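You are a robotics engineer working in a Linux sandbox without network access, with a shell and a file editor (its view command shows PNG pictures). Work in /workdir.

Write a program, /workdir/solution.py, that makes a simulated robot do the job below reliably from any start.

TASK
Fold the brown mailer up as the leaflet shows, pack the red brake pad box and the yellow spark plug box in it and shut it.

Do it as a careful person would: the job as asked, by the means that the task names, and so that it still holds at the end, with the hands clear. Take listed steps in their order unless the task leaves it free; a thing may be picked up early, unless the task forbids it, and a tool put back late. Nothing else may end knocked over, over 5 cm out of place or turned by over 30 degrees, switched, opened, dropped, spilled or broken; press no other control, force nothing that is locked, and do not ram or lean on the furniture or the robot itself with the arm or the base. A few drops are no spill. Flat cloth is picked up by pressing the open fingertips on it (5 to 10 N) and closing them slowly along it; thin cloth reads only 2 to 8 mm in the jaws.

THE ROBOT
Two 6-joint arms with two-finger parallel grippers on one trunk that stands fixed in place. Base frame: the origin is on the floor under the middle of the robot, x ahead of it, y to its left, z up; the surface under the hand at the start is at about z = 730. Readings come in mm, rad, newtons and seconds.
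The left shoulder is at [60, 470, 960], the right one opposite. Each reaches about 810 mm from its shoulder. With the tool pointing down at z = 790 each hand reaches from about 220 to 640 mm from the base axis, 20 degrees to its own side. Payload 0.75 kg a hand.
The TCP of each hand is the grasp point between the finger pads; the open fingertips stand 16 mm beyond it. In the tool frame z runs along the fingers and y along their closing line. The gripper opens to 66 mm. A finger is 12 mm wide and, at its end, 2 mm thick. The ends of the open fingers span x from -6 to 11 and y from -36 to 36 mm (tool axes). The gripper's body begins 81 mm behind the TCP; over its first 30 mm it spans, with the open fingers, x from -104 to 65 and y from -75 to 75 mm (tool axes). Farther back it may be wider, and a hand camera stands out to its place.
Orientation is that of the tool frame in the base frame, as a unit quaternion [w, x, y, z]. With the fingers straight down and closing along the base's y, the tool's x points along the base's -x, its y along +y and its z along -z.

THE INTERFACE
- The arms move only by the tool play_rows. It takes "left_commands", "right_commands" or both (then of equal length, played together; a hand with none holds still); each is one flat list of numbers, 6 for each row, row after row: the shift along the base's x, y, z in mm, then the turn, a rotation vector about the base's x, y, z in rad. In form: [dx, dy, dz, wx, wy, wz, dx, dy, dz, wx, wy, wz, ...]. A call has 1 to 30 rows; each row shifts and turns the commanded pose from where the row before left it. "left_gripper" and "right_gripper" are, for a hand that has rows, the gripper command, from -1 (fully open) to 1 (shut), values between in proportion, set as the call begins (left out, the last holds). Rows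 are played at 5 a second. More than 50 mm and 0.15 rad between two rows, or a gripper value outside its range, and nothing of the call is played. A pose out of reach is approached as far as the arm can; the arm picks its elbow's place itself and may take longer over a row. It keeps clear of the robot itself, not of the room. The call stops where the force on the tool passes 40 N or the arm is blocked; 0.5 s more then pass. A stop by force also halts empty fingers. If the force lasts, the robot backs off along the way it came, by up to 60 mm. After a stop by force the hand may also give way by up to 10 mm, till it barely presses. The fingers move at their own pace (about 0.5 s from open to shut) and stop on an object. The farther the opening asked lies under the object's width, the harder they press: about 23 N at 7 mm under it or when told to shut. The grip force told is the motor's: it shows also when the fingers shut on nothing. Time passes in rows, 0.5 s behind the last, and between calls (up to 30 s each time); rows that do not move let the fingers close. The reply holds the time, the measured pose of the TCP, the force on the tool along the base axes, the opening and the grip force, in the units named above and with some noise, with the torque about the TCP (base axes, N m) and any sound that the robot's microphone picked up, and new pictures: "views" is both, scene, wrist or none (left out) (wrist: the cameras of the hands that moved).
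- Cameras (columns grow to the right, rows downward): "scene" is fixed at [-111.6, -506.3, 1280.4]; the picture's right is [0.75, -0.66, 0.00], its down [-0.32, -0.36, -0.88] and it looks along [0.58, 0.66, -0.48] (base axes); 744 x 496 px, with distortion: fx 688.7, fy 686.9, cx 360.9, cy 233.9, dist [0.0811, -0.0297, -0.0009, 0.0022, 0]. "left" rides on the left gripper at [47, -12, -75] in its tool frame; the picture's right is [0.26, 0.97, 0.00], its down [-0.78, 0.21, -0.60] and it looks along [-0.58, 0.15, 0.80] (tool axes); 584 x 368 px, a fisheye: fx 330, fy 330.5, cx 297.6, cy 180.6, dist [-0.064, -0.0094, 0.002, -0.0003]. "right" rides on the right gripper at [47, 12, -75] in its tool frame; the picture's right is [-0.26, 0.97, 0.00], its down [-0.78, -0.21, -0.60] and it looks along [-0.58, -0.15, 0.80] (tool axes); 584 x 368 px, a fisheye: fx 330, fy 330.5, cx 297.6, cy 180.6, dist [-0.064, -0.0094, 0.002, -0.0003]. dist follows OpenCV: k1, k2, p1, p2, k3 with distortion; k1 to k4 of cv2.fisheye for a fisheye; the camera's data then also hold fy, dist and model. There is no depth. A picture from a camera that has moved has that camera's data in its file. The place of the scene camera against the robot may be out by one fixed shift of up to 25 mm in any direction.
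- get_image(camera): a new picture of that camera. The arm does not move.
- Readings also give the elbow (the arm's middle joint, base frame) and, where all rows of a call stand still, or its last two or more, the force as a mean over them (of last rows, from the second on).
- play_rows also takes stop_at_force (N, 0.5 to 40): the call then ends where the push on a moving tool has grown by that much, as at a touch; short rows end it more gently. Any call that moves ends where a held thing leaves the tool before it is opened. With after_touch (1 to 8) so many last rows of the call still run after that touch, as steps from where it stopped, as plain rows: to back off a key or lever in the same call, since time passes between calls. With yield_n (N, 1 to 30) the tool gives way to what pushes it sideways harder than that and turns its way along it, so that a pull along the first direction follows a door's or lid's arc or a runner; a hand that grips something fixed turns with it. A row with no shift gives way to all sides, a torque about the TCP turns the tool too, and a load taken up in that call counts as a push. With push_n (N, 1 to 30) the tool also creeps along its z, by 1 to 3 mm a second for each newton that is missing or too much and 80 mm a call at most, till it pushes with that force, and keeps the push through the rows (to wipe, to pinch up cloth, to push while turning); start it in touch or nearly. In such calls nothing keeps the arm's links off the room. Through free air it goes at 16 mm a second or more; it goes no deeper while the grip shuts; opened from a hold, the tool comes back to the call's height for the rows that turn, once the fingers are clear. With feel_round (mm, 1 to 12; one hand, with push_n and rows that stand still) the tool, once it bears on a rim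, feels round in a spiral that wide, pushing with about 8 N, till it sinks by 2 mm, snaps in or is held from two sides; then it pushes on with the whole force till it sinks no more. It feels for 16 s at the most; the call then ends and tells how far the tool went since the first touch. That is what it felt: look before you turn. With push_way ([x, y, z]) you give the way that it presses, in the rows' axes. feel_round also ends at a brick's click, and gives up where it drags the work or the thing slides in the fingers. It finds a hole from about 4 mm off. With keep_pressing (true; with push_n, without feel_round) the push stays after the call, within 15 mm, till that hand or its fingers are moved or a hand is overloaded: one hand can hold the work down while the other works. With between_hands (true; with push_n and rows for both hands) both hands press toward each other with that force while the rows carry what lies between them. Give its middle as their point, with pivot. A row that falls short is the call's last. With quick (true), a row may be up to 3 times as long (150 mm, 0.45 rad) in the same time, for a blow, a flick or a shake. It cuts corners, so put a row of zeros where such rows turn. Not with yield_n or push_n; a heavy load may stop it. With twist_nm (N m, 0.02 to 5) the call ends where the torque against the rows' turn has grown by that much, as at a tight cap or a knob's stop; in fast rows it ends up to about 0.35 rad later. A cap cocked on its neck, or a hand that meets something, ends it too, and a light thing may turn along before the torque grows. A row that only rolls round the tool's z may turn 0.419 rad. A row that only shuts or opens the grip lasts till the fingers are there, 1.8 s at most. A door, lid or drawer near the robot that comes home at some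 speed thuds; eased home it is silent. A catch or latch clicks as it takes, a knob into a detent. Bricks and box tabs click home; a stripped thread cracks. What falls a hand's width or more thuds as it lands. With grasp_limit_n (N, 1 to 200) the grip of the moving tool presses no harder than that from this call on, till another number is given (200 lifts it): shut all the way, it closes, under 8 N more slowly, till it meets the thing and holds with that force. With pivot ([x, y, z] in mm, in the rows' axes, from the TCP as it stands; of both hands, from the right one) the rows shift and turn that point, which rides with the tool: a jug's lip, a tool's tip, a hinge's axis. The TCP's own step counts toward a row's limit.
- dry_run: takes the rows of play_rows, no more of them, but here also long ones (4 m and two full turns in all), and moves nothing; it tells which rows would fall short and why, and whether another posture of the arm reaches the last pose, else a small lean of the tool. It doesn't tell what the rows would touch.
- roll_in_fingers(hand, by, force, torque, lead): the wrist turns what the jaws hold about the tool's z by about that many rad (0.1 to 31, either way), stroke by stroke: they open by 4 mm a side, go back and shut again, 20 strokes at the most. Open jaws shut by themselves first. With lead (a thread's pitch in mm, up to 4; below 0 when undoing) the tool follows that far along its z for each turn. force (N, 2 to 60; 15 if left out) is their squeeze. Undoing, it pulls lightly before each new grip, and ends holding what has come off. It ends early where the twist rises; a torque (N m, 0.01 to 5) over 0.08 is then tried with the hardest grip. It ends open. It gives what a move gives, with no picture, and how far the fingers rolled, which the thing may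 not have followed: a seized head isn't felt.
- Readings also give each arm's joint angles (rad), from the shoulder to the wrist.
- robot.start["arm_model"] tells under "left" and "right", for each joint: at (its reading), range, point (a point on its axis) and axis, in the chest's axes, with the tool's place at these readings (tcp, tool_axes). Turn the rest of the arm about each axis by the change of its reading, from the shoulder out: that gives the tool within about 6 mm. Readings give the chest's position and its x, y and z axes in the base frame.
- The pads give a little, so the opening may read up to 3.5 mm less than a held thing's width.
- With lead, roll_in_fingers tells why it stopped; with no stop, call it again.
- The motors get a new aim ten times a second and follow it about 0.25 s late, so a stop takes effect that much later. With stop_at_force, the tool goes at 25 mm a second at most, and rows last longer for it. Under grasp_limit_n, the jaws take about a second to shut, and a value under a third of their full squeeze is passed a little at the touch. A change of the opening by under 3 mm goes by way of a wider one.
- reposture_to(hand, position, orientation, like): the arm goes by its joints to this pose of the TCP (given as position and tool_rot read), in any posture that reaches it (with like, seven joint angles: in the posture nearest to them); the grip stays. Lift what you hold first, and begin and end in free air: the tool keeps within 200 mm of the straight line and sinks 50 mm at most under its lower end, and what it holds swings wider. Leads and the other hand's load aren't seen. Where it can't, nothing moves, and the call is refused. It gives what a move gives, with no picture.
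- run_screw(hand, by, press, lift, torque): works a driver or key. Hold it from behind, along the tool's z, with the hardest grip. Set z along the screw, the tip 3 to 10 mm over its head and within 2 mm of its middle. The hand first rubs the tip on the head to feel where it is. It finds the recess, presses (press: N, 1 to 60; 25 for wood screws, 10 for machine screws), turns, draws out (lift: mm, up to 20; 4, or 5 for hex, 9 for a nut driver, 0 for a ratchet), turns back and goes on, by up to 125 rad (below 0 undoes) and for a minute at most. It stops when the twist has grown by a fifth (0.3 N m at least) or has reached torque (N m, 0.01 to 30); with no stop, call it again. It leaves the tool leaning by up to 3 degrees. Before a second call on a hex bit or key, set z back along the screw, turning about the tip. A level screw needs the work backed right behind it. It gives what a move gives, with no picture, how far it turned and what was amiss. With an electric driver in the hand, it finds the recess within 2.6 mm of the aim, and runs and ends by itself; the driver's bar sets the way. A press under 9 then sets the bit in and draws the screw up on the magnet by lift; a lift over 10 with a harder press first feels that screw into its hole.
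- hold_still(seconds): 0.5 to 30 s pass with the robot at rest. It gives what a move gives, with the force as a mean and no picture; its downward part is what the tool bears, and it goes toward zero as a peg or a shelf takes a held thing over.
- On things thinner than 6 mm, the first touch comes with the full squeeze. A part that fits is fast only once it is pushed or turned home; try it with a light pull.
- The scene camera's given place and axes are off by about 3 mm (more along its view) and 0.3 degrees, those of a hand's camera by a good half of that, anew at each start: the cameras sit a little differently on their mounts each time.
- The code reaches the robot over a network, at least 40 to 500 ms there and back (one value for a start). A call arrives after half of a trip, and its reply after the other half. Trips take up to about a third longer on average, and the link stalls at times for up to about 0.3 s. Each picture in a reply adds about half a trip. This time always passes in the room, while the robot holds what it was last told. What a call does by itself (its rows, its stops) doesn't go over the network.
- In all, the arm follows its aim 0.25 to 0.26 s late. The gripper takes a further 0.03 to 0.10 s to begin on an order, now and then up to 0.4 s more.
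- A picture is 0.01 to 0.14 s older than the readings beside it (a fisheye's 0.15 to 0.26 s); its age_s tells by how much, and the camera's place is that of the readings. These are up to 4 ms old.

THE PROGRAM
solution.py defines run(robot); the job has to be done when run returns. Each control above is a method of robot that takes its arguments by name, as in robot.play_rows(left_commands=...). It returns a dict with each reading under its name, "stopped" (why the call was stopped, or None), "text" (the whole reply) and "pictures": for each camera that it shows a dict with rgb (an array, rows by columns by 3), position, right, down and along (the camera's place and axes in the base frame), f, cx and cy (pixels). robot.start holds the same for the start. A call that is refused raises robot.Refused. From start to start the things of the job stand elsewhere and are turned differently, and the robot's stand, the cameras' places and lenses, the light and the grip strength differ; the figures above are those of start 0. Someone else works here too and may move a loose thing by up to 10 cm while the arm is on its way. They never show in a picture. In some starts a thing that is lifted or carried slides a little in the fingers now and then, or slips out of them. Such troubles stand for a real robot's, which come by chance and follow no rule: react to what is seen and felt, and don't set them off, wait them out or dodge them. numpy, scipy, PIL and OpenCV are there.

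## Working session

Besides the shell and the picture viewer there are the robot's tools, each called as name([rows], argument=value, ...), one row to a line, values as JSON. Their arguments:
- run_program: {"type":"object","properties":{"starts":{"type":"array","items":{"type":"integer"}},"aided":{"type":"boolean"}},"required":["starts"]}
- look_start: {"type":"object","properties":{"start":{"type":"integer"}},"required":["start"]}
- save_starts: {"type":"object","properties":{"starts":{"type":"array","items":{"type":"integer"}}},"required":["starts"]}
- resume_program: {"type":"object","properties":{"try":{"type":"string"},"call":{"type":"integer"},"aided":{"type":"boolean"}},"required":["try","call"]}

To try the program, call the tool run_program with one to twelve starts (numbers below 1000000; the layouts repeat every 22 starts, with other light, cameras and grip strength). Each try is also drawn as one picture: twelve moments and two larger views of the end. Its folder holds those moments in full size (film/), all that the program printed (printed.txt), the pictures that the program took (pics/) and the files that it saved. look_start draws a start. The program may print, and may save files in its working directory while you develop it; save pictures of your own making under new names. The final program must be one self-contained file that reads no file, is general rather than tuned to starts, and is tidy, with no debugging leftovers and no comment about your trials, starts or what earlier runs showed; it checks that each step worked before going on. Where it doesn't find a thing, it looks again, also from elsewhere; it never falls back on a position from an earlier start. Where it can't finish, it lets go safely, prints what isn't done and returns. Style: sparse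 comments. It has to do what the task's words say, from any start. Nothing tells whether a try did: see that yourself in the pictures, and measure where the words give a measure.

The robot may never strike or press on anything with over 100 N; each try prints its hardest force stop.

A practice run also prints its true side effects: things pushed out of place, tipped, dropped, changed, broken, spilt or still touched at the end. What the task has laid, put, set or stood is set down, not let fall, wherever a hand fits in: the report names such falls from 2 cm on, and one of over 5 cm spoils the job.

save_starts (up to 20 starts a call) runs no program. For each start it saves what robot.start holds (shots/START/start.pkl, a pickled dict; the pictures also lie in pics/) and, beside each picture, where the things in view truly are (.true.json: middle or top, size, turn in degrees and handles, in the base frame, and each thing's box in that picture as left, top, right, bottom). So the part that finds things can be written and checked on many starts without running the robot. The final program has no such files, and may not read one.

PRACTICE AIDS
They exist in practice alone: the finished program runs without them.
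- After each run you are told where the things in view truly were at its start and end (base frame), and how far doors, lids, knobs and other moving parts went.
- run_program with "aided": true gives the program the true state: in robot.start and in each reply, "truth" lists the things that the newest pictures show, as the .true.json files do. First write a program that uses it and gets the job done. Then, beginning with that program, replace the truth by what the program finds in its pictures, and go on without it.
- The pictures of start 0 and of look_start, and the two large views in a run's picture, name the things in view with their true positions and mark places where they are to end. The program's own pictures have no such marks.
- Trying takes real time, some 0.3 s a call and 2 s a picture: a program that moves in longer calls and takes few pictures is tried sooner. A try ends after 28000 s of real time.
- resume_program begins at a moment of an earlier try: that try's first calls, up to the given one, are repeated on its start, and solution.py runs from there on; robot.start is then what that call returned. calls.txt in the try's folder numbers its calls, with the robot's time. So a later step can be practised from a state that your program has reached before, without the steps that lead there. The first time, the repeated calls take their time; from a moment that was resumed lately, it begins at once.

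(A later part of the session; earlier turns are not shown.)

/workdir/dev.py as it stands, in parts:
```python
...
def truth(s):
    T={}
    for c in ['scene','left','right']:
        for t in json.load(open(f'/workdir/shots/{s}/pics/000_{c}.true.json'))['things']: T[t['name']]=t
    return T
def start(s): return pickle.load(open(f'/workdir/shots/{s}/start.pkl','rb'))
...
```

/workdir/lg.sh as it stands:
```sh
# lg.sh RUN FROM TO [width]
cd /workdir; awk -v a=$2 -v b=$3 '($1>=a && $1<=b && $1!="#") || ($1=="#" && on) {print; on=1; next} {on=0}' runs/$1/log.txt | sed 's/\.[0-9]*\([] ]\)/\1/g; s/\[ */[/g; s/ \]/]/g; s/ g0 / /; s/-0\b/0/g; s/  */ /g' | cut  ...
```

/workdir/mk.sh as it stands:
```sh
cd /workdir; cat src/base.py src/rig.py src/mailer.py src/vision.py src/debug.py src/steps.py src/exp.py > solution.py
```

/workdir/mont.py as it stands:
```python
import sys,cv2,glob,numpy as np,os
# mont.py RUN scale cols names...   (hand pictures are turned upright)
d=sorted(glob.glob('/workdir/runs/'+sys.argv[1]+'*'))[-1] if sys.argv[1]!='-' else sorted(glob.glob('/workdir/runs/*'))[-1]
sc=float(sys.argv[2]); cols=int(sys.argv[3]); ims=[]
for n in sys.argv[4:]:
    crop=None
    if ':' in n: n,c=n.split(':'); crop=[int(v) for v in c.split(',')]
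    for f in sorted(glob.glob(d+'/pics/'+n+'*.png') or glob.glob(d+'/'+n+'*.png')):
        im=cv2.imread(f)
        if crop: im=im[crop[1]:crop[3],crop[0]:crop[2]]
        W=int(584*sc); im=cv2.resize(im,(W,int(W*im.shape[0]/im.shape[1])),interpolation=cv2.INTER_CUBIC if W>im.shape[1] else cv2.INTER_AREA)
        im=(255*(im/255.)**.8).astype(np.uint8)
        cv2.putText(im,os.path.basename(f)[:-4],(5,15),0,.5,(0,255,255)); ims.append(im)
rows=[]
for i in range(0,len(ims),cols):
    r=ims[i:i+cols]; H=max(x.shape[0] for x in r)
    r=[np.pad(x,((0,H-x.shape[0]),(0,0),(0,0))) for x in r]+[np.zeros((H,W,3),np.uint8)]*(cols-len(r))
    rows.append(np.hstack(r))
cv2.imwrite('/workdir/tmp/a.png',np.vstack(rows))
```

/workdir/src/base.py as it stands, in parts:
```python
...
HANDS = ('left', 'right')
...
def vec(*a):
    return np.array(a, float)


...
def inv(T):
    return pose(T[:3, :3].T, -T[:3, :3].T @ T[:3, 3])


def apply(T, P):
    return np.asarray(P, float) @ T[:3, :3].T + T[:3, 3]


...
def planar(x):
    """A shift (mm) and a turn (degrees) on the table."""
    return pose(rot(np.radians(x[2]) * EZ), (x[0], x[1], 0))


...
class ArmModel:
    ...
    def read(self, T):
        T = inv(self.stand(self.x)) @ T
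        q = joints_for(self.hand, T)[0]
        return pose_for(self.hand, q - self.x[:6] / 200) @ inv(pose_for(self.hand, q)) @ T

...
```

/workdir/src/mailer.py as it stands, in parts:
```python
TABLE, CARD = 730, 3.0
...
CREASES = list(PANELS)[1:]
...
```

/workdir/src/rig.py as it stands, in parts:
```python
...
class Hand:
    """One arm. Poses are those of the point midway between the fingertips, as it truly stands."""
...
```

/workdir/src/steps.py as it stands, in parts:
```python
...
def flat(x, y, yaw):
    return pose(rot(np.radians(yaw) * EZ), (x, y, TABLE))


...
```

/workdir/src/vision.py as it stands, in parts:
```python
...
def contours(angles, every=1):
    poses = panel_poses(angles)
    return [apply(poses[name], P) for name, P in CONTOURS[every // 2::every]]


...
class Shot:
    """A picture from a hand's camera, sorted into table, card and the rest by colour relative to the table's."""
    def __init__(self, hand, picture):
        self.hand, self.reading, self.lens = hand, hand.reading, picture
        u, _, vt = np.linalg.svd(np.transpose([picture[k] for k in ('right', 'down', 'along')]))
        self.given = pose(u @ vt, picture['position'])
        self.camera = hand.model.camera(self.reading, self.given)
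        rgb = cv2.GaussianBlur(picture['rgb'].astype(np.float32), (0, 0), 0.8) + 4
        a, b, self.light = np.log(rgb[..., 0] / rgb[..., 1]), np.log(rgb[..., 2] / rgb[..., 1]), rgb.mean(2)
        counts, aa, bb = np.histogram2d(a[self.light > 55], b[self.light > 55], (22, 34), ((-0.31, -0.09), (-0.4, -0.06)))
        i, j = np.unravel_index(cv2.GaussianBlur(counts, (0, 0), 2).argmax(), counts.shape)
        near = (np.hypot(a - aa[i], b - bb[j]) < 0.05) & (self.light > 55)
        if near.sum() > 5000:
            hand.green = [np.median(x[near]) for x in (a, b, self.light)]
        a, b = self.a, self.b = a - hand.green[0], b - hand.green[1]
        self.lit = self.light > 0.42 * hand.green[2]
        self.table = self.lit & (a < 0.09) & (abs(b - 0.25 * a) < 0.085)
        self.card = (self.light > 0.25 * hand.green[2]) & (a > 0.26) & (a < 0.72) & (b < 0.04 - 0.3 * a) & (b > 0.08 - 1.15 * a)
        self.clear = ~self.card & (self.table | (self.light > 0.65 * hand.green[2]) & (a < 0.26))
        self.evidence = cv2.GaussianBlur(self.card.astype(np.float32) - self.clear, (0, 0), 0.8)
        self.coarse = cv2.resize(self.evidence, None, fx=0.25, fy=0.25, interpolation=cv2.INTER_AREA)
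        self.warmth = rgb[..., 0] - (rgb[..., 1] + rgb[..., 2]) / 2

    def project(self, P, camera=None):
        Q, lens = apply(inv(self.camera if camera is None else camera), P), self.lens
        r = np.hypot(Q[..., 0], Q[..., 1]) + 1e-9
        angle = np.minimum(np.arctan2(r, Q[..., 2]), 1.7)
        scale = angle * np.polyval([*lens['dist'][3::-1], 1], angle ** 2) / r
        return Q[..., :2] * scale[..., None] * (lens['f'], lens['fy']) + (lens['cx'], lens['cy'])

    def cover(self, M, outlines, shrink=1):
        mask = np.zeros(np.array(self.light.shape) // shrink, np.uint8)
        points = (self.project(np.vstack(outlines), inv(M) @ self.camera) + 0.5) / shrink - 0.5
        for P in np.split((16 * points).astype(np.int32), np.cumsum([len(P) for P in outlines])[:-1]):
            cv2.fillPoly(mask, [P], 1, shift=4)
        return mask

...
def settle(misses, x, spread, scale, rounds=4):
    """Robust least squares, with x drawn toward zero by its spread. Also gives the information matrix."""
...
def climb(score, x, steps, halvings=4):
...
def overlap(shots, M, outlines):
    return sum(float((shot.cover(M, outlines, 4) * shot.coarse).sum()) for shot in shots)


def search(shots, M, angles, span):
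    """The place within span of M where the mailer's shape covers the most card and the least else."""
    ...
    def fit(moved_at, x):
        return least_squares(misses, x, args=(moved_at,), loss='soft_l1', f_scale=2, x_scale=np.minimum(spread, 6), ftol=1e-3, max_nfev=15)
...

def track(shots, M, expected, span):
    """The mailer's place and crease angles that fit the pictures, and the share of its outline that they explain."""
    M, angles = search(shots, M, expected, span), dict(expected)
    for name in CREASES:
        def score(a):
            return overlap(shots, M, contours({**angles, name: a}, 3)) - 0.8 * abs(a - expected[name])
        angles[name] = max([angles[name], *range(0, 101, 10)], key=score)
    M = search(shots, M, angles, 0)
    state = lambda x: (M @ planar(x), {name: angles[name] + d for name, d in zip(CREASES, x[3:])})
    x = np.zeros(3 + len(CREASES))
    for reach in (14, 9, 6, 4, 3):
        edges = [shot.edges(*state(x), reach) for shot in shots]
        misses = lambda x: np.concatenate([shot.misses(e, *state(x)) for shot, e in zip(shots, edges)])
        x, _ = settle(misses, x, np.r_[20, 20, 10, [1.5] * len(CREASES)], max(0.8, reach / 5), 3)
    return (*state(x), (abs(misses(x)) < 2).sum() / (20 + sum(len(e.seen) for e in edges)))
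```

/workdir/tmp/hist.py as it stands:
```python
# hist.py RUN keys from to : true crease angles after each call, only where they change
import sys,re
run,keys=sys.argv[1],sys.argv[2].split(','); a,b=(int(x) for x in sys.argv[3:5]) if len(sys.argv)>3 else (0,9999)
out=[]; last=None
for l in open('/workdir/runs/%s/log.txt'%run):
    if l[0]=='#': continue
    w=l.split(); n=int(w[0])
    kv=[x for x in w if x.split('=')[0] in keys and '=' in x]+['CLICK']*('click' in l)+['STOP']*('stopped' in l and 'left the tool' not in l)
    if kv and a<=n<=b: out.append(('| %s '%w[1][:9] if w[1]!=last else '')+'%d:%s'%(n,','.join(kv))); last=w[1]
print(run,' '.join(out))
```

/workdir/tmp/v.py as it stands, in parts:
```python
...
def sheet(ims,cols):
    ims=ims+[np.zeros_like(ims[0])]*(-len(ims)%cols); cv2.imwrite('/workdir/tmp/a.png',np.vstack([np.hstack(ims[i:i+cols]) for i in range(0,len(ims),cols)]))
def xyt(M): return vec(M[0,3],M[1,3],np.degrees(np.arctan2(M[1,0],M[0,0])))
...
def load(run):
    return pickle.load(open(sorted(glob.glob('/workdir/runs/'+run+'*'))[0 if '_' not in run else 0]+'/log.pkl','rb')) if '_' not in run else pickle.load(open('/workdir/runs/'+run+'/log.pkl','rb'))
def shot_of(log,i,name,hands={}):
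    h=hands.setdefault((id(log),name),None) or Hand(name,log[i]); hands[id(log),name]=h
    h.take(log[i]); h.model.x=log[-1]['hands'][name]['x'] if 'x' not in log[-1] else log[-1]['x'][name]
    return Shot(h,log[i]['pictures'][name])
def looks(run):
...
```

```bash
cd /workdir && sh lg.sh 056_start2 24 150 150
```

```text
25 photograph l [-28 173 190] d[1 -1 0] F[10 -6 -1] o66 
26 photograph r [-31 -176 188] d[-1 -1 -1] F[-5 -7 -1] o66 
# 
27 press l [35 38 31] d[1 -1 4] F[3 -2 3] o60 
28 press l [34 39 8] d[0 -1 -2] F[-1 1 4] o60 
29 press l [35 39 2] d[4 -7 10] F[5 -5 13] o60 
30 drag l [33 43 2] d[8 -3 5] F[5 -2 1] o60 M325,190,732 0 t0
31 unpress l [32 41 11] d[4 -1 -1] F[6 -4 -6] o60 M324,190,732 0 t0
32 unpress l [29 44 110] d[1 2 -3] F[-1 1 -6] o60 
33 photograph l [-39 176 189] d[-2 0 -1] F[7 -2 -1] o66 
34 photograph r [-34 -221 192] d[0 0 3] F[-5 -10 -2] o66 
# 
35 lift_wall l [63 186 110] d[0 1 1] F[-9 -3 2] o44 
36 lift_wall l [85 172 6] d[1 0 3] F[-6 0 6] o44 
37 lift_wall l [85 118 0] d[0 0 -3] F[7 2 -10] o44 
38 lift_wall l [85 117 6] d[1 -1 3] F[6 1 -6] o2 g20 M325,190,732 -1 t0 lbe=11
39 lift_wall l [77 117 30] d[-1 -1 2] F[-8 0 7] o4 g20 M386,191,735 1 t4 B=30 F=4
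40 lift_wall l [30 117 30] d[2 0 4] F[7 1 -5] o4 g20 M391,192,732 1 t1 B=139 F=1 lbe=-14
41 lift_wall l [29 117 30] d[2 -1 5] F[3 1 -1] o4 g20 M387,192,733 -1 t2
42 lift_wall l [51 119 36] d[-1 -1 1] F[-4 0 0] o2 g20 M391,189,740 1 t4 B=88 lbe=2 li=1
43 lift_wall l [50 119 36] d[-1 -1 1] F[-2 0 -1] o30 M390,189,731 1 t0 B=81 lbe=1
44 lift_wall l [50 169 49] d[1 1 2] F[-3 -1 -6] o30 
45 photograph l [-28 176 188] d[-1 -1 -1] F[9 -2 1] o66 
46 photograph r [-28 -223 192] d[4 -3 2] F[-9 -12 -2] o66 rbe=-1
# B=81
47 lift_wall l [-82 173 5] d[2 0 2] F[-1 0 4] o44 
48 lift_wall l [-85 119 1] d[0 1 -2] F[5 2 0] o44 
49 lift_wall l [-84 118 6] d[1 0 3] F[0 2 -6] o2 g20 M390,188,732 1 t0 B=80 F=0 lfe=11
50 lift_wall l [-82 119 23] d[1 0 3] F[-4 -1 -2] o2 g20 M391,189,735 -1 t4 F=13 lfe=12
51 lift_wall l [-32 118 30] d[0 -2 5] F[-3 -1 -2] o4 g20 M393,189,733 -1 t2 F=139 lfe=-15 rfe=-4
52 lift_wall l [-31 119 30] d[1 -2 5] F[-2 0 0] o3 g20 M397,189,733 1 t2 lfe=-14 rfe=-10
53 lift_wall l [-51 120 37] d[1 -1 2] F[4 2 -8] o2 g20 M392,189,740 0 t4 B=77 F=87 lfe=4 lo=2 lt=1 rfe=-1
54 lift_wall l [-50 121 37] d[1 -1 2] F[5 1 -8] o30 M393,189,732 0 t0 F=83 lfe=-2
55 lift_wall l [-50 169 49] d[-2 -2 1] F[-3 -2 -5] o30 
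56 photograph l [-31 179 190] d[0 1 0] F[9 -2 0] o66 
57 photograph r [-36 -217 189] d[-3 2 0] F[-8 -12 -2] o66 
# F=83 B=76
58 park l [-30 264 190] d[-1 -1 0] F[8 0 -1] o66 
59 hold r [-51 -91 68] d[1 0 -1] F[-5 -9 3] o36 
60 hold r [-51 -58 40] d[0 1 3] F[-6 -10 4] o36 
61 hold r [-52 -57 41] d[1 2 3] F[-4 -5 5] o3 g20 M395,188,732 1 t0 B=76 F=88 lo=0
62 carry r [-52 -57 40] d[1 5 3] F[4 6 4] o3 g20 M379,127,732 1 t0
63 bear r [-54 -57 40] d[4 13 22] F[0 2 16] o3 g20 M378,125,732 1 t0 F=86
64 fold_ear l [-80 159 48] d[3 0 -3] F[-4 2 6] o0 g16 M378,125,732 2 t0
65 fold_ear l [-80 127 29] d[-1 0 1] F[-4 1 6] o0 g16 
66 fold_ear l [-26 75 30] d[4 2 2] F[7 0 -9] o0 g15 M378,125,732 1 t0 lfe=133
67 fold_ear l [-27 75 31] d[3 2 3] F[4 0 -7] o0 g16 | r [-54 -57 40] d[4 12 22] F[-1 0 16] o3 g20 lfe=134
68 fold_ear l [-29 168 71] d[1 0 2] F[6 0 -7] o0 g16 lfe=79
69 fold_ear l [73 161 51] d[-3 0 2] F[-8 1 4] o0 g16 
70 fold_ear l [73 131 24] d[1 1 -2] F[-7 3 5] o0 g16 
71 fold_ear l [25 73 30] d[0 -1 -1] F[-5 3 6] o0 g16 M378,125,731 1 t0 lbe=126
72 fold_ear l [26 72 30] d[2 -2 -1] F[-3 2 6] o0 g16 | r [-53 -57 40] d[5 12 22] F[-1 1 17] o3 g20 M378,124,731 1 t0 lbe=128
73 fold_ear l [13 168 70] d[3 0 -2] F[7 -1 -7] o0 g16 M378,124,732 1 t0 lbe=75
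74 bear r [-52 -57 44] d[3 2 11] F[-5 -6 4] o3 g20 M378,126,734 2 t2 F=87
75 let_go r [-52 -57 43] d[3 2 10] F[-1 -2 0] o24 M377,126,731 3 t0 F=83
76 let_go r [-58 -149 108] d[0 -1 -5] F[6 7 -6] o24 
77 photograph l [-21 176 162] d[-2 0 -3] F[5 -1 -3] o66 
78 photograph l [-30 179 190] d[-1 1 1] F[9 -5 0] o66 
79 photograph r [-32 -172 193] d[-1 0 4] F[-8 -11 -2] o66 
# F=83 B=75 lfe=79 lbe=75
80 park r [-28 -265 185] d[1 -1 -5] F[8 9 -1] o66 
81 hold l [-51 73 71] d[0 0 -1] F[2 0 3] o36 
82 hold l [-53 45 38] d[-2 0 1] F[-5 4 4] o36 
83 hold l [-52 44 38] d[0 -1 1] F[-7 3 5] o2 g20 M378,125,731 3 t0 B=74 F=90
84 carry l [-52 44 38] d[3 -1 1] F[-6 2 7] o2 g21 M382,139,732 0 t0
85 bear l [-54 45 38] d[6 -10 11] F[-1 -5 16] o3 g20 F=87
86 fold_ear r [-89 -154 54] d[-2 2 3] F[-2 -5 5] o0 g14 
87 fold_ear r [-82 -125 29] d[0 -1 1] F[-3 -5 5] o0 g14 
88 fold_ear r [-25 -72 30] d[7 -2 1] F[-4 -8 5] o0 g14 rfe=135
89 fold_ear l [-54 44 38] d[6 -9 12] F[-1 -3 19] o3 g20 | r [-24 -71 29] d[7 -1 1] F[-3 -5 3] o0 g14 
90 fold_ear r [-32 -166 66] d[1 0 -3] F[6 6 -7] o0 g14 rfe=80
91 fold_ear r [73 -160 54] d[0 1 5] F[-7 -6 4] o0 g14 M382,140,732 0 t0
92 fold_ear r [71 -131 26] d[1 -2 0] F[-7 -9 6] o0 g14 
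93 fold_ear r [22 -70 31] d[-1 2 0] F[-5 -9 4] o0 g14 B=70 rbe=122
94 fold_ear l [-53 44 38] d[7 -9 11] F[-1 -2 19] o2 g20 | r [23 -69 30] d[-1 3 0] F[-4 -5 4] o0 g14 rbe=123
95 fold_ear r [9 -167 68] d[1 1 -4] F[6 6 -8] o0 g14 rbe=72 rfe=75
96 bear l [-53 45 40] d[4 -1 5] F[-5 2 2] o2 g20 M384,139,733 -1 t1
97 let_go l [-53 44 41] d[4 -2 6] F[-5 1 2] o24 M384,139,731 -1 t0 F=83
98 let_go l [-56 131 117] d[2 1 -2] F[7 -2 -5] o24 
99 photograph r [-26 -173 161] d[-2 -1 -2] F[1 0 -6] o66 
100 photograph r [-36 -175 188] d[-1 0 -2] F[2 2 -5] o66 
101 photograph l [-30 175 191] d[0 0 2] F[0 0 -6] o66 
# F=83 B=70 lfe=79 lbe=75 rfe=75 rbe=72
102 park r [-29 -264 190] d[0 1 1] F[8 9 0] o66 
103 hold_back l [85 160 97] d[0 -1 1] F[-8 -1 4] o40 
104 hold_back l [74 71 65] d[-1 -1 -1] F[-9 2 5] o40 
105 hold_back l [74 71 65] d[0 0 -1] F[9 0 -1] o2 g20 M384,139,732 -1 t1
106 hold_back l [49 71 69] d[1 1 -1] F[7 1 -7] o2 g20 M383,140,732 -1 t0 B=91 lid=2
107 raise_flap l [50 82 77] d[1 1 0] F[-6 0 6] o2 g20 M382,143,757 -1 t13 lo=8
108 raise_flap r [0 -242 49] d[-1 -1 4] F[-5 -4 4] o0 g16 M383,143,757 -1 t13
109 raise_flap r [1 -206 33] d[1 1 -2] F[-6 -5 5] o0 g16 
110 both l [53 71 71] d[4 3 2] F[9 2 -6] o2 g20 | r [1 -188 47] d[1 -2 -2] F[-6 -6 3] o0 g16 M384,142,733 -1 t1 B=87 lid=4 lo=1 rbe=74 ri=10 ro=23 rt=
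111 bear l [52 71 68] d[15 -3 21] F[2 -3 22] o2 g20 M381,143,732 0 t0 B=88 lid=6 ri=12 ro=20 rt=13
112 raise_flap r [8 -99 103] d[2 -2 0] F[-6 -9 3] o0 g16 M379,144,732 -1 t0 B=89 rbe=87 rfe=83 ri=8 ro=67 rt=36
113 bear l [51 71 74] d[3 2 4] F[-6 1 2] o2 g20 M385,147,734 -2 t3 B=88 lid=2 rt=38
114 both l [51 71 70] d[1 1 1] F[-8 5 5] o2 g20 | r [6 -101 100] d[0 -1 -2] F[6 7 -5] o0 g16 M375,32,733 -1 t1 B=89 rfe=84 ri=6 ro=71 rt=30
115 bear l [48 71 67] d[10 -7 23] F[-2 -1 21] o2 g20 M374,32,732 -1 t0 B=92 lid=0 rbe=89 rw=-3
116 roll_in r [4 -100 94] d[1 -2 -2] F[7 8 -4] o0 g16 M372,34,732 -2 t0 ro=73 rt=32 rw=-2
117 roll_in r [3 -103 92] d[-2 2 0] F[6 10 -5] o28 rfe=87 ro=80
118 roll_in r [5 -111 87] d[-2 1 0] F[7 9 -4] o56 M371,34,732 -2 t0 rfe=88 ro=84
119 roll_in r [6 -79 55] d[1 3 6] F[-3 -6 5] o56 M372,34,731 -2 t0 B=91 lid=2 rfe=91 ri=33 ro=90 rt=57
120 roll_in r [6 -73 49] d[1 3 6] F[-5 -9 4] o44 M372,34,732 -2 t0 rfe=92 rt=72
121 roll_in r [7 -75 40] d[5 2 6] F[-1 -2 3] o40 g1 M373,35,732 -2 t0 rfe=93 ri=52
122 roll_in r [7 -78 31] d[0 0 0] F[2 3 1] o32 g3 stopped in row 4 (right hand): the held thing left the tool; the commanded M373,36,732 -2 t0 ri=68 r
123 roll_in r [4 -79 28] d[0 0 0] F[1 2 1] o31 stopped in row 1 (right hand): the held thing left the tool; the commanded M374,36,731 -2 t0 rfe=91 ri=
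124 roll_in r [5 -79 27] d[4 0 2] F[-5 -9 6] o31 g1 
125 roll_in r [3 -81 19] d[2 1 2] F[-2 -5 3] o27 g3 M374,36,732 -2 t0 ri=86 rt=72
126 roll_in r [3 -84 17] d[0 0 0] F[-4 -6 0] o24 g1 stopped in row 2 (right hand): the held thing left the tool; the commanded M373,36,732 -2 t0 rfe=8
127 roll_in r [1 -84 10] d[0 -1 -1] F[-3 -6 4] o23 g1 ri=96
128 roll_in r [1 -90 11] d[0 2 -3] F[9 16 -10] o8 g21 ri=111 ro=90 rt=69
129 roll_in r [1 -90 11] d[-1 2 -3] F[8 16 -10] o9 g9 M373,35,732 -2 t0
130 roll_in r [0 -90 2] d[14 14 24] F[4 7 23] o9 g8 M372,35,731 -3 t0 F=81 ri=110 rt=70
131 roll_in r [3 -89 4] d[3 0 4] F[-3 -5 0] o26 M372,35,732 -3 t0 ri=104 rt=68
132 roll_in r [-13 -95 64] d[0 -3 -5] F[6 9 -4] o26 g1 rfe=85 ri=66 ro=71 rt=43
133 seat r [-52 -86 126] d[1 -1 0] F[8 9 -4] o0 g15 rfe=80 ro=51 rt=42
134 seat r [7 -81 84] d[3 -2 3] F[-4 -5 4] o0 g16 rbe=88
135 seat r [1 -73 64] d[6 22 33] F[1 4 23] o0 g16 M372,35,731 -3 t0 B=92 rfe=86 ri=89 ro=53 rt=30
136 seat r [0 -76 87] d[-4 3 -2] F[6 6 -7] o0 g16 M372,35,732 -3 t0 rfe=80 ri=65 ro=51 rt=42
137 bear l [49 72 71] d[4 -1 7] F[-1 0 1] o2 g20 M373,33,735 -2 t2 B=90 rbe=86
138 let_go l [50 72 71] d[3 -1 8] F[-6 2 2] o24 M370,35,731 -3 t0 B=83 rbe=81 ro=50
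139 let_go l [53 175 115] d[0 2 -4] F[9 -2 -8] o24 M368,37,731 0 t0 B=81 rbe=79
140 photograph r [-21 -215 164] d[1 -1 -1] F[1 1 -6] o66 
141 photograph r [-28 -180 189] d[-1 -3 -1] F[-7 -8 -1] o66 
142 photograph l [-19 170 190] d[0 -2 0] F[10 -7 -1] o66 
# F=82 B=81 lfe=79 lbe=75 rfe=80 rbe=79 ro=50 rt=42 ri=65
# TROUBLE right side
```

```bash
cd /workdir && cat > tmp/op.py <<'E'
exec(open('/workdir/tmp/v.py').read())
for run in ('056_start6','056_start13','056_start1'):
    log=load(run); out={}
    for r in log:
        if r and 'hands' in r:
            for h in HANDS:
                if r['hands'][h]['grip']==1: out.setdefault(r['where'],[]).append(r[h+'_opening'])
    print(run,{k:(min(v),max(v)) for k,v in out.items()})
E
python3 tmp/op.py; python3 - <<'E'
import sys; sys.path.insert(0,'/workdir')
from dev import truth
import collections
c=collections.Counter()
for s in range(22):
    for n,t in truth(s).items():
        if not n.startswith('brown'): c[n,tuple(t.get('size',()))]+=1
for k,v in c.items(): print(k,v)
E
```

```text
056_start6 {'lift_wall': (1.8, 3.0), 'hold': (2.3, 2.3), 'carry': (2.3, 2.3), 'bear': (0.0, 8.6), 'fold_ear': (0.0, 2.3), 'let_go': (0.0, 1.8), 'hold_back': (1.8, 1.8), 'raise_flap': (0.0, 8.5), 'both': (0.0, 8.5), 'roll_in': (0.0, 9.0), 'seat': (0.0, 8.5), 'hold_side': (8.5, 8.5), 'pack': (23.4, 45.6), 'fold_tuck': (1.8, 8.6), 'fold_wing': (8.5, 8.6), 'crease_lid': (1.8, 8.5), 'square_up': (0.0, 0.0), 'press': (0.0, 0.0), 'unpress': (0.0, 0.0)}
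056_start13 {'lift_wall': (1.9, 3.8), 'hold': (1.9, 2.3), 'carry': (1.9, 2.3), 'bear': (0.0, 8.6), 'fold_ear': (0.0, 2.3), 'let_go': (0.0, 1.9), 'hold_back': (1.9, 1.9), 'raise_flap': (0.0, 8.6), 'both': (0.0, 8.6), 'roll_in': (0.0, 9.0), 'seat': (0.0, 8.6), 'hold_side': (8.6, 8.6), 'pack': (23.3, 46.6), 'fold_tuck': (1.9, 8.6), 'fold_wing': (8.6, 8.6), 'crease_lid': (1.9, 8.6), 'square_up': (0.0, 0.0), 'press': (0.0, 0.0), 'unpress': (0.0, 0.0)}
056_start1 {'lift_wall': (1.7, 3.4), 'hold': (2.4, 2.4), 'carry': (2.4, 2.4), 'bear': (0.0, 2.4), 'fold_ear': (0.0, 2.4), 'let_go': (0.0, 0.0), 'hold_back': (2.0, 2.0), 'raise_flap': (0.0, 2.0), 'both': (0.0, 2.0), 'roll_in': (0.0, 3.1), 'seat': (0.0, 2.0)}
('red brake pad box', (46.0, 70.0, 22.0)) 22
('yellow spark plug box', (24.0, 86.0, 22.0)) 22
('round orange lens', (54.0, 54.0, 48.0)) 18
('chrome reflector bowl', (45.0, 45.0, 22.0)) 8
('blue jet kit box', (40.0, 56.0, 18.0)) 16
('black lamp housing', (226.0, 111.0, 29.0)) 6
('large white bulb', (25.0, 25.0, 46.0)) 6
('red reflector button', (36.0, 36.0, 13.0)) 3
('small orange bulb', (19.0, 19.0, 40.0)) 2
```

```bash
cd /workdir && python3 mont.py 056_start6 0.8 3 c180_right c181_right c182_right c196_right c197_right c198_right
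```

```text
(no output)
```

View /workdir/tmp/a.png

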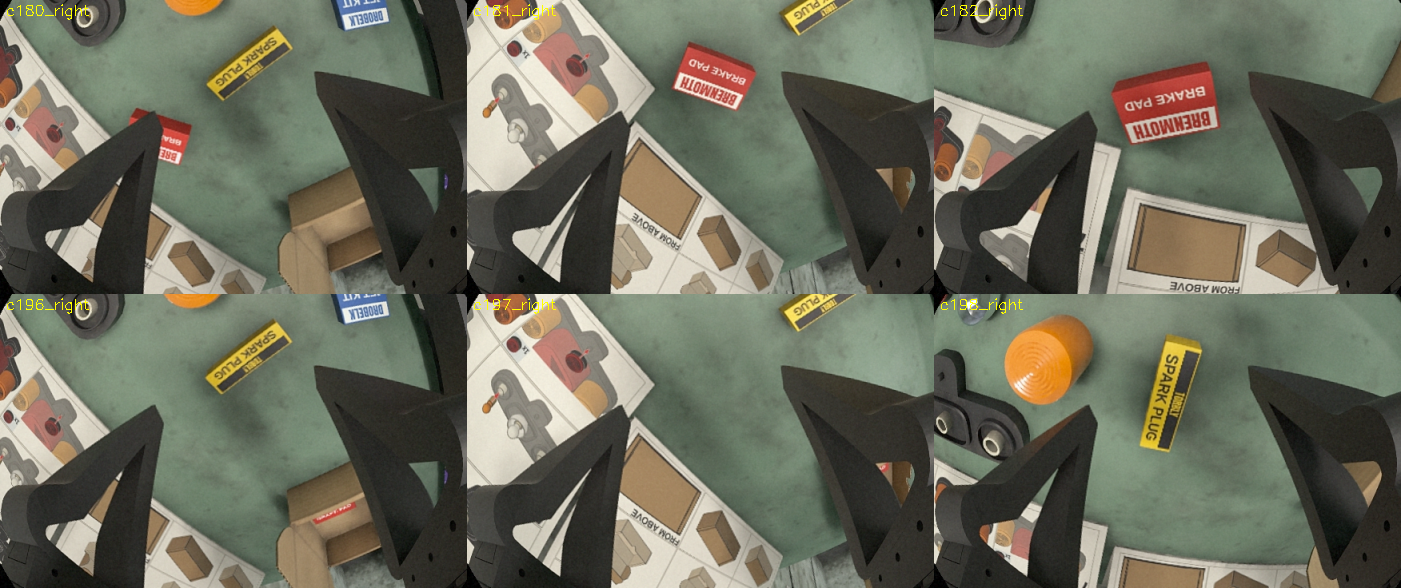

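```bash
cd /workdir && cp -r src src_056 && python3 - <<'E'
import re
s=open('src/vision.py').read()
s=s.replace("""        self.evidence = cv2.GaussianBlur(""","""        bright = self.light > 0.25 * hand.green[2]
        self.paint = {'red': bright & (a > 0.62) & (b > -0.25), 'yellow': bright & (a > 0.2) & (a < 0.58) & (b < -0.55)}
        self.evidence = cv2.GaussianBlur(""")
old=s[s.index('def track('):]
new='''def scan(shots, M, guess, doubt, span):
    """Tries each doubtful crease at all angles in turn."""
    M, angles = search(shots, M, guess, span), dict(guess)
    score = lambda angles: overlap(shots, M, contours(angles, 3)) - 0.8 * sum(abs(angles[name] - guess[name]) for name in doubt)
    for name in 2 * [name for name in CREASES if name in doubt]:
        angles = max(({**angles, name: a} for a in (angles[name], *range(0, 101, 10))), key=score)
    return score(angles), search(shots, M, angles, 0), angles


def track(shots, M, guesses, doubt, span):
    """The share of the mailer's outline that the best fit explains, with its place and crease angles."""
    _, M, angles = max((scan(shots, M, guess, doubt, span) for guess in guesses), key=lambda fit: fit[0])
    state = lambda x: (M @ planar(x), {name: angles[name] + d for name, d in zip(CREASES, x[3:])})
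    x = np.zeros(3 + len(CREASES))
    for reach in (14, 9, 6, 4, 3):
        edges = [shot.edges(*state(x), reach) for shot in shots]
        misses = lambda x: np.concatenate([shot.misses(e, *state(x)) for shot, e in zip(shots, edges)])
        x, _ = settle(misses, x, np.r_[20, 20, 10, [1.5] * len(CREASES)], max(0.8, reach / 5), 3)
    return ((abs(misses(x)) < 2).sum() / (20 + sum(len(e.seen) for e in edges)), *state(x))


def block(shot, place, size, margin=0):
    """The part of the picture that a block standing at this place covers."""
    a, b = size[0] / 2 + margin, size[1] / 2 + margin
    points = shot.project(apply(place, list(product(np.linspace(-a, a, 3), (-b, b), (0, size[2])))))
    return cv2.fillConvexPoly(np.zeros(shot.light.shape, np.uint8), cv2.convexHull((16 * points).astype(np.int32)), 1, shift=4).view(bool)


def find_box(shot, colour, sizes):
    """The place and size of the box of this colour that lies on the table, or None."""
    paint, fits = shot.paint[colour], []
    evidence = paint.astype(np.int8) - shot.table
    grid = np.stack(np.meshgrid(np.arange(200, 680, 4), np.arange(-480, 330, 4), [TABLE + 18]), -1).reshape(-1, 3)
    pixels = shot.project(grid)
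    _, _, stats, centres = cv2.connectedComponentsWithStats(cv2.morphologyEx(paint.astype(np.uint8), cv2.MORPH_CLOSE, np.ones((7, 7))))
    for centre, size in product(centres[1:][stats[1:, cv2.CC_STAT_AREA] > 150], sizes):
        x, y, _ = grid[np.linalg.norm(pixels - centre, axis=1).argmin()]
        score = lambda p: int(evidence[block(shot, flat(*p), size)].sum())
        place = flat(*climb(score, max(((x, y, yaw) for yaw in range(0, 180, 15)), key=score), (6, 6, 8), 5)[1])
        inside = block(shot, place, size)
        ring = block(shot, place, size, 9) & ~block(shot, place, size, 3)
        if inside.any() and ring.any():
            share = [mask[part].mean() for part in (inside, ring) for mask in (paint, shot.table)]
            if share[0] > 0.35 and share[1] < 0.08 and share[2] < 0.06 and share[3] > 0.35:
                fits.append((share[0] - 3 * share[1] - 3 * share[2], place, size))
    return max(fits, key=lambda fit: fit[0])[1:] if fits else None
'''
s=s.replace(old,new)
open('src/vision.py','w').write(s)
E
sh mk.sh; cat > tmp/itm.py <<'E'
exec(open('/workdir/tmp/v.py').read())
SZ={'red':[(70,46,22),(70,22,46)],'yellow':[(86,24,22)]}
for run in sys.argv[1].split(','):
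    log=load(run); G=log[-1]['G']; T={}
    for i,r in enumerate(log):
        if not r: continue
        T.update({t['name'].split()[0]:t for t in r.get('truth',[]) if t['name'].startswith(('red brake','yellow spark'))})
        if i and 'right' in r['pictures'] and r['where'] in sys.argv[2].split(','):
            s=shot_of(log,i,'right'); out=[]
            for c in SZ:
                t0=time.time(); f=find_box(s,c,SZ[c]); t=T[c]; P=G@flat(*t['centre'][:2],t['yaw']+90)
                px=s.project(P[:3,3]); ins=block(s,P,SZ[c][0]); ring=block(s,P,SZ[c][0],9)&~block(s,P,SZ[c][0],3)
                if f: d=xyt(inv(P)@f[0]); d[2]=(d[2]+90)%180-90; ins=block(s,*f); ring=block(s,*f,9)&~block(s,*f,3)
                out.append('%s %s px%s %s %.1fs'%(c,(d,f[1][1]) if f else None,px.round().astype(int),'%.2f %.2f %.2f %.2f'%tuple(m[p].mean() for p in (ins,ring) for m in (s.paint[c],s.table)) if ins.any() and ring.any() else '',time.time()-t0))
            print(run[4:],i,' | '.join(out).replace('array',''))
E
python3 tmp/itm.py 056_start6,056_start13 item
```

```text
start6 180 red (([-0.6, -0.7,  0.7]), 46) px[199 165] 0.42 0.00 0.00 0.79 0.1s | yellow (([-0.7,  0.1,  0.7]), 24) px[309  74] 0.67 0.00 0.00 1.00 0.0s
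start6 181 red (([-0.2, -1.5, -0.3]), 46) px[307  92] 0.70 0.00 0.00 1.00 0.1s | yellow (([-1.6, -1.4,  1.7]), 24) px[436   2] 0.59 0.00 0.00 1.00 0.0s
start6 182 red (([-0.8, -1.1,  0.7]), 46) px[291 123] 0.74 0.00 0.00 1.00 0.1s | yellow None px[357 -83]  0.0s
start6 196 red None px[410 254] 0.13 0.00 0.05 0.00 0.1s | yellow (([-0.7,  0.1,  0.7]), 24) px[308  73] 0.66 0.00 0.00 1.00 0.0s
start6 197 red None px[495 208] 0.03 0.00 0.01 0.00 0.1s | yellow (([-1. , -0.7,  1.7]), 24) px[436   4] 0.58 0.00 0.00 1.00 0.0s
start6 198 red None px[525 225] 0.00 0.00 0.00 0.00 0.0s | yellow (([-1.1,  0.4,  0.2]), 24) px[291 120] 0.71 0.00 0.00 1.00 0.0s
start13 183 red (([-1.3, -0.8, -1.9]), 46) px[243 208] 0.71 0.00 0.00 1.00 0.1s | yellow (([-1.2,  0.5, -0.4]), 24) px[315  96] 0.72 0.00 0.00 1.00 0.0s
start13 184 red (([-1.4, -0.5, -1.9]), 46) px[341 150] 0.70 0.00 0.00 0.95 0.1s | yellow (([-1.7,  0.3,  0.1]), 24) px[433  24] 0.68 0.00 0.00 1.00 0.0s
start13 185 red (([-1. ,  0.5, -0.4]), 46) px[295 115] 0.71 0.00 0.00 1.00 0.0s | yellow None px[ 272 -107]  0.0s
start13 199 red None px[413 245] 0.06 0.00 0.00 0.00 0.0s | yellow (([-1.2,  0.9,  0.1]), 24) px[314  95] 0.72 0.00 0.00 1.00 0.0s
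start13 200 red None px[498 201] 0.01 0.00 0.00 0.00 0.1s | yellow (([-1.7,  0.3,  0.1]), 24) px[437  27] 0.68 0.00 0.00 1.00 0.0s
start13 201 red None px[519 209] 0.00 0.00 0.00 0.00 0.1s | yellow (([-1.7,  0.5, -0.4]), 24) px[291 119] 0.71 0.00 0.00 1.00 0.0s
```

```bash
cd /workdir && cat > tmp/itm2.py <<'E'
exec(open('/workdir/tmp/v.py').read())
SZ={'red':[(70,46,22),(70,22,46)],'yellow':[(86,24,22)]}
ims=[]
for k in range(22):
    r=start(k); h=Hand('right',r); s=Shot(h,r['pictures']['right']); T={n.split()[0]:t for n,t in truth(k).items() if n.startswith(('red brake','yellow spark'))}; out=[]
    for c in SZ:
        f=find_box(s,c,SZ[c]); t=T[c]; P=flat(*t['centre'][:2],t['yaw']+90); px=s.project(P[:3,3])
        if f: d=xyt(inv(P)@f[0]); d[2]=(d[2]+90)%180-90; ins=block(s,*f); ring=block(s,*f,9)&~block(s,*f,3)
        out.append('%s %s px%s %s'%(c,(d.round(),f[1][1]) if f else None,px.round().astype(int),'%.2f %.2f %.2f %.2f'%tuple(m[p].mean() for p in (ins,ring) for m in (s.paint[c],s.table)) if f else ''))
    print(k,' | '.join(out).replace('array',''))
    im=s.lens['rgb'][:,:,::-1].copy(); im[s.paint['red']]=(255,0,255); im[s.paint['yellow']]=(255,255,0); ims.append(cv2.resize(im[:250,100:500],None,fx=.7,fy=.7))
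sheet(ims,5)
E
python3 tmp/itm2.py
```

```text
0 red (([11.,  5., -5.]), 46) px[448  78] 0.49 0.00 0.00 0.54 | yellow (([ -6., -10.,  -2.]), 24) px[367  78] 0.70 0.00 0.00 0.82
1 red (([ 2., -3.,  3.]), 22) px[322 116] 0.74 0.01 0.00 0.72 | yellow (([5., 1., 0.]), 24) px[391 154] 0.74 0.00 0.00 0.90
2 red (([13., -5.,  1.]), 46) px[389 113] 0.64 0.00 0.00 0.77 | yellow (([  8., -13.,   1.]), 24) px[329  82] 0.65 0.00 0.00 0.96
3 red None px[448 158]  | yellow None px[422  91] 
4 red None px[466 107]  | yellow (([-3., 13.,  0.]), 24) px[377 106] 0.77 0.00 0.00 1.00
5 red (([-3., 24., -6.]), 46) px[393 167] 0.70 0.00 0.00 0.58 | yellow None px[397 116] 
6 red (([14., -6., -3.]), 46) px[387 107] 0.62 0.00 0.00 0.81 | yellow (([ 4., -9.,  2.]), 24) px[350 -17] 0.61 0.00 0.00 1.00
7 red (([ 8., 12., -1.]), 46) px[344 182] 0.76 0.00 0.00 0.88 | yellow (([ 9.,  4., -2.]), 24) px[259  70] 0.65 0.00 0.00 0.99
8 red (([-15., -13.,  -8.]), 46) px[332 170] 0.65 0.00 0.00 1.00 | yellow (([-16.,   7.,  -6.]), 24) px[279  74] 0.53 0.00 0.00 0.94
9 red (([ -5., -12.,  -5.]), 46) px[356  98] 0.67 0.00 0.00 0.95 | yellow (([-6., -1., -2.]), 24) px[313 156] 0.78 0.00 0.00 0.95
10 red (([ 2., 18.,  0.]), 46) px[254 160] 0.71 0.00 0.00 0.94 | yellow (([ 1., 18.,  1.]), 24) px[326 130] 0.68 0.00 0.00 0.98
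11 red (([-0., -6.,  4.]), 46) px[349 158] 0.71 0.00 0.00 1.00 | yellow (([ 5., -4.,  3.]), 24) px[242 149] 0.64 0.00 0.00 1.00
12 red (([31., 19.,  1.]), 46) px[369 111] 0.44 0.00 0.00 0.79 | yellow (([-32.,  22.,  -1.]), 24) px[317 147] 0.63 0.01 0.00 1.00
13 red (([18., -6.,  3.]), 46) px[314 168] 0.69 0.00 0.00 0.98 | yellow (([16., -0.,  1.]), 24) px[236  88] 0.52 0.00 0.00 1.00
14 red None px[453 120]  | yellow (([-12.,   0.,   2.]), 24) px[414  28] 0.77 0.00 0.00 1.00
15 red (([21., -4.,  6.]), 22) px[383 122] 0.73 0.02 0.00 0.64 | yellow (([20., 15.,  2.]), 24) px[350  43] 0.69 0.00 0.00 0.78
16 red (([  1., -19.,  -4.]), 46) px[330  89] 0.65 0.00 0.00 1.00 | yellow (([24., 13., -1.]), 24) px[293 169] 0.80 0.00 0.00 0.96
17 red (([-7., 10.,  0.]), 46) px[350 115] 0.64 0.00 0.00 0.97 | yellow (([ 9., -7., -2.]), 24) px[361   2] 0.68 0.00 0.00 0.99
18 red (([-25.,  33.,   2.]), 46) px[273 172] 0.65 0.00 0.00 1.00 | yellow (([ 38., -17.,   3.]), 24) px[357 171] 0.75 0.00 0.00 0.99
19 red (([  9., -13.,   0.]), 46) px[408  68] 0.55 0.00 0.00 0.80 | yellow (([  6., -14.,   3.]), 24) px[395 -18] 0.64 0.00 0.00 1.00
20 red (([ -9., -16.,  -1.]), 46) px[308 145] 0.66 0.00 0.00 0.99 | yellow (([-15., -15.,  -3.]), 24) px[382 143] 0.77 0.00 0.00 0.76
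21 red (([ -7.,   4., -11.]), 22) px[435  72] 0.40 0.01 0.04 0.39 | yellow (([ 10., -10.,   1.]), 24) px[354  71] 0.77 0.00 0.00 0.93
```

View /workdir/tmp/a.png

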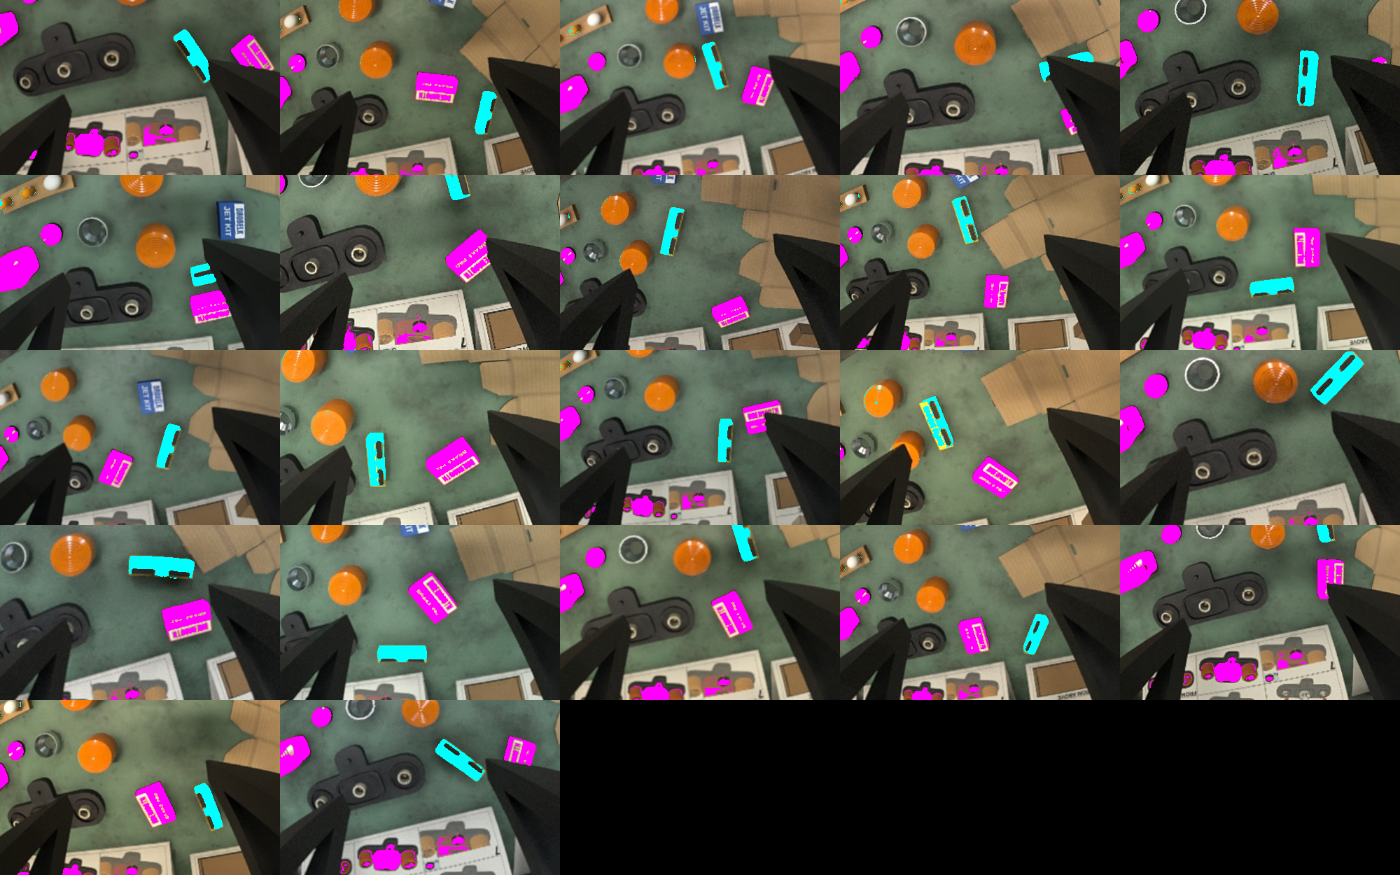

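```bash
cd /workdir && for s in 6 13; do python3 tmp/hist.py 056_start$s lfe,lbe,B,F,lo,lt,li 145 185; done; sh lg.sh 056_start6 116 136 190; cat > tmp/pk.py <<'E'
exec(open('/workdir/tmp/v.py').read())
for run in sys.argv[1].split(','):
    log,L=looks(run)
    for l in L[5:]:
        out=[]
        for n,i in sorted(l['pics'].items()):
            s=shot_of(log,i,n); m=s.cover(l['M'],[vec((-48,-85,58),(48,-85,58),(48,85,58),(-48,85,58))])>0
            out.append([int((s.paint[c]&m).sum()) for c in ('red','yellow')])
        print(run,l['i'],l['after'],out)
E
python3 tmp/pk.py 056_start6,056_start13
```

```text
056_start6 | both 148:B=87,lbe=75,li=10,lo=24,lt=11 | raise_fla 150:lbe=88,lfe=88,li=7,lo=83,lt=8 | bear 151:li=6,lo=85,lt=6 | both 152:lt=5 | bear 153:li=4 | roll_in 155:lbe=90,lfe=90,li=6,lo=90,lt=6 156:li=9,lt=11 157:li=12,lt=75 158:lfe=92,li=15,lt=89 159:B=85,li=32,lt=90 160:F=84,lfe=90,li=48 161:lfe=89,li=59,lo=88,lt=91 162:li=64,lt=93 163:li=70,lt=91 164:li=110,lo=90,lt=70 166:li=100,lt=81,CLICK 167:li=98 | seat 171:li=87,lt=92
056_start13 | both 149:B=89,lbe=80,li=11,lo=22,lt=12 | raise_fla 151:lbe=89,lfe=88,li=6,lo=83,lt=7 | bear 152:lo=84,lt=6 | both 153:li=5 | bear 154:lt=5 | roll_in 155:lo=86 156:lbe=90,lfe=90,li=6,lo=90,lt=7 157:li=9,lt=11 158:li=10,lt=82 159:lfe=92,li=16,lo=89,lt=90 160:lfe=94,li=34,lo=90 161:lfe=90,li=49,lo=89,lt=92 162:li=60 163:li=61 164:li=65,lt=94 165:li=77,lt=87 166:li=75,lt=88 167:li=109,lt=71 169:li=100,lt=80,CLICK 170:li=99 | seat 172:B=88 174:li=86,lt=93
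116 roll_in r [10 -103 95] d[6 -3 -2] F[7 8 -4] o0 g23 M374,35,732 -3 t0 rfe=87 ri=3 ro=80 rt=13 rw=-8
117 roll_in r [8 -107 92] d[2 0 0] F[8 7 -3] o28 M373,35,732 -3 t0 B=92 rfe=89 ri=-1 ro=89 rt=8 rw=-5
118 roll_in r [5 -111 87] d[-4 4 0] F[7 10 -4] o56 M373,36,732 -3 t1 lid=2 ri=4 ro=90 rt=15 rw=-1
119 roll_in r [8 -85 54] d[1 2 5] F[-3 -7 5] o56 M373,36,731 -3 t0 lid=4 rbe=90 rfe=90 ri=31 rt=61
120 roll_in r [7 -77 48] d[1 2 5] F[-5 -9 5] o44 rfe=92 ri=34 rt=75
121 roll_in r [7 -76 41] d[1 3 7] F[-4 -9 6] o37 g1 rfe=93 ri=44 rt=79 rw=-6
122 roll_in r [5 -78 29] d[0 0 0] F[5 7 2] o34 g1 stopped in row 4 (right hand): the held thing left the tool; the commanded M374,37,731 -2 t0 F=81 rfe=89 ri=62 ro=88 rt=80 rw=-2
123 roll_in r [4 -81 26] d[1 1 2] F[2 3 5] o31 g1 M375,38,731 -2 t0 ri=68 rt=82
124 roll_in r [2 -84 17] d[-1 1 1] F[-5 -9 3] o26 ri=80
125 roll_in r [2 -84 13] d[-1 2 2] F[1 3 4] o23 g1 ri=84
126 roll_in r [2 -90 12] d[-1 4 -2] F[8 16 -7] o8 g33 M375,37,732 -2 t0 ri=111 ro=90 rt=69
127 roll_in r [2 -90 12] d[-1 4 -2] F[7 16 -8] o9 g8 M374,37,732 -2 t0
128 roll_in r [-1 -90 2] d[12 17 24] F[2 4 19] o9 g9 M374,36,731 -2 t0 ri=107 rt=73
129 roll_in r [0 -90 3] d[1 0 3] F[-1 -2 -1] o26 M374,36,732 -2 t0 ri=106
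130 roll_in r [-16 -93 65] d[-2 -1 -4] F[7 10 -4] o26 
131 seat r [-53 -88 125] d[0 -1 -1] F[7 8 -5] o0 g26 
132 seat r [3 -84 83] d[-1 -2 1] F[-5 -5 4] o0 g26 
133 seat r [6 -79 60] d[9 20 30] F[1 6 21] o0 g26 heard:click M374,36,731 -2 t0 ri=96 rt=83
134 seat r [4 -79 86] d[0 2 -3] F[6 5 -7] o0 g26 M373,36,732 -2 t0
135 bear l [48 69 72] d[3 -1 8] F[-5 3 4] o2 g34 M377,34,735 -2 t2 lid=1
136 let_go l [48 69 74] d[4 -2 10] F[-4 1 4] o24 M376,34,731 -2 t0
056_start6 101 fold_ear [[0, 0], [0, 0]]
056_start6 140 seat [[0, 22], [0, 0]]
056_start6 178 seat [[0, 3], [0, 0]]
056_start6 194 pack [[1969, 0], [2079, 0]]
056_start6 209 pack [[1626, 1264], [1979, 1085]]
056_start6 243 fold_wing [[1743, 1219], [2008, 1141]]
056_start6 268 fold_wing [[1504, 1269], [1853, 1154]]
056_start6 292 crease_lid [[468, 543], [290, 598]]
056_start6 307 shut [[0, 0], [0, 0]]
056_start6 319 square_up [[0, 0], [0, 0]]
056_start13 101 fold_ear [[0, 0], [0, 0]]
056_start13 141 seat [[0, 1], [0, 0]]
056_start13 181 seat [[0, 17], [0, 0]]
056_start13 197 pack [[1914, 0], [1798, 0]]
056_start13 212 pack [[1621, 1267], [1881, 1140]]
056_start13 246 fold_wing [[1658, 1243], [1909, 1238]]
056_start13 271 fold_wing [[1524, 1355], [1887, 1334]]
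056_start13 295 crease_lid [[322, 468], [463, 671]]
056_start13 311 shut [[0, 0], [0, 0]]
056_start13 323 square_up [[0, 0], [0, 0]]
```

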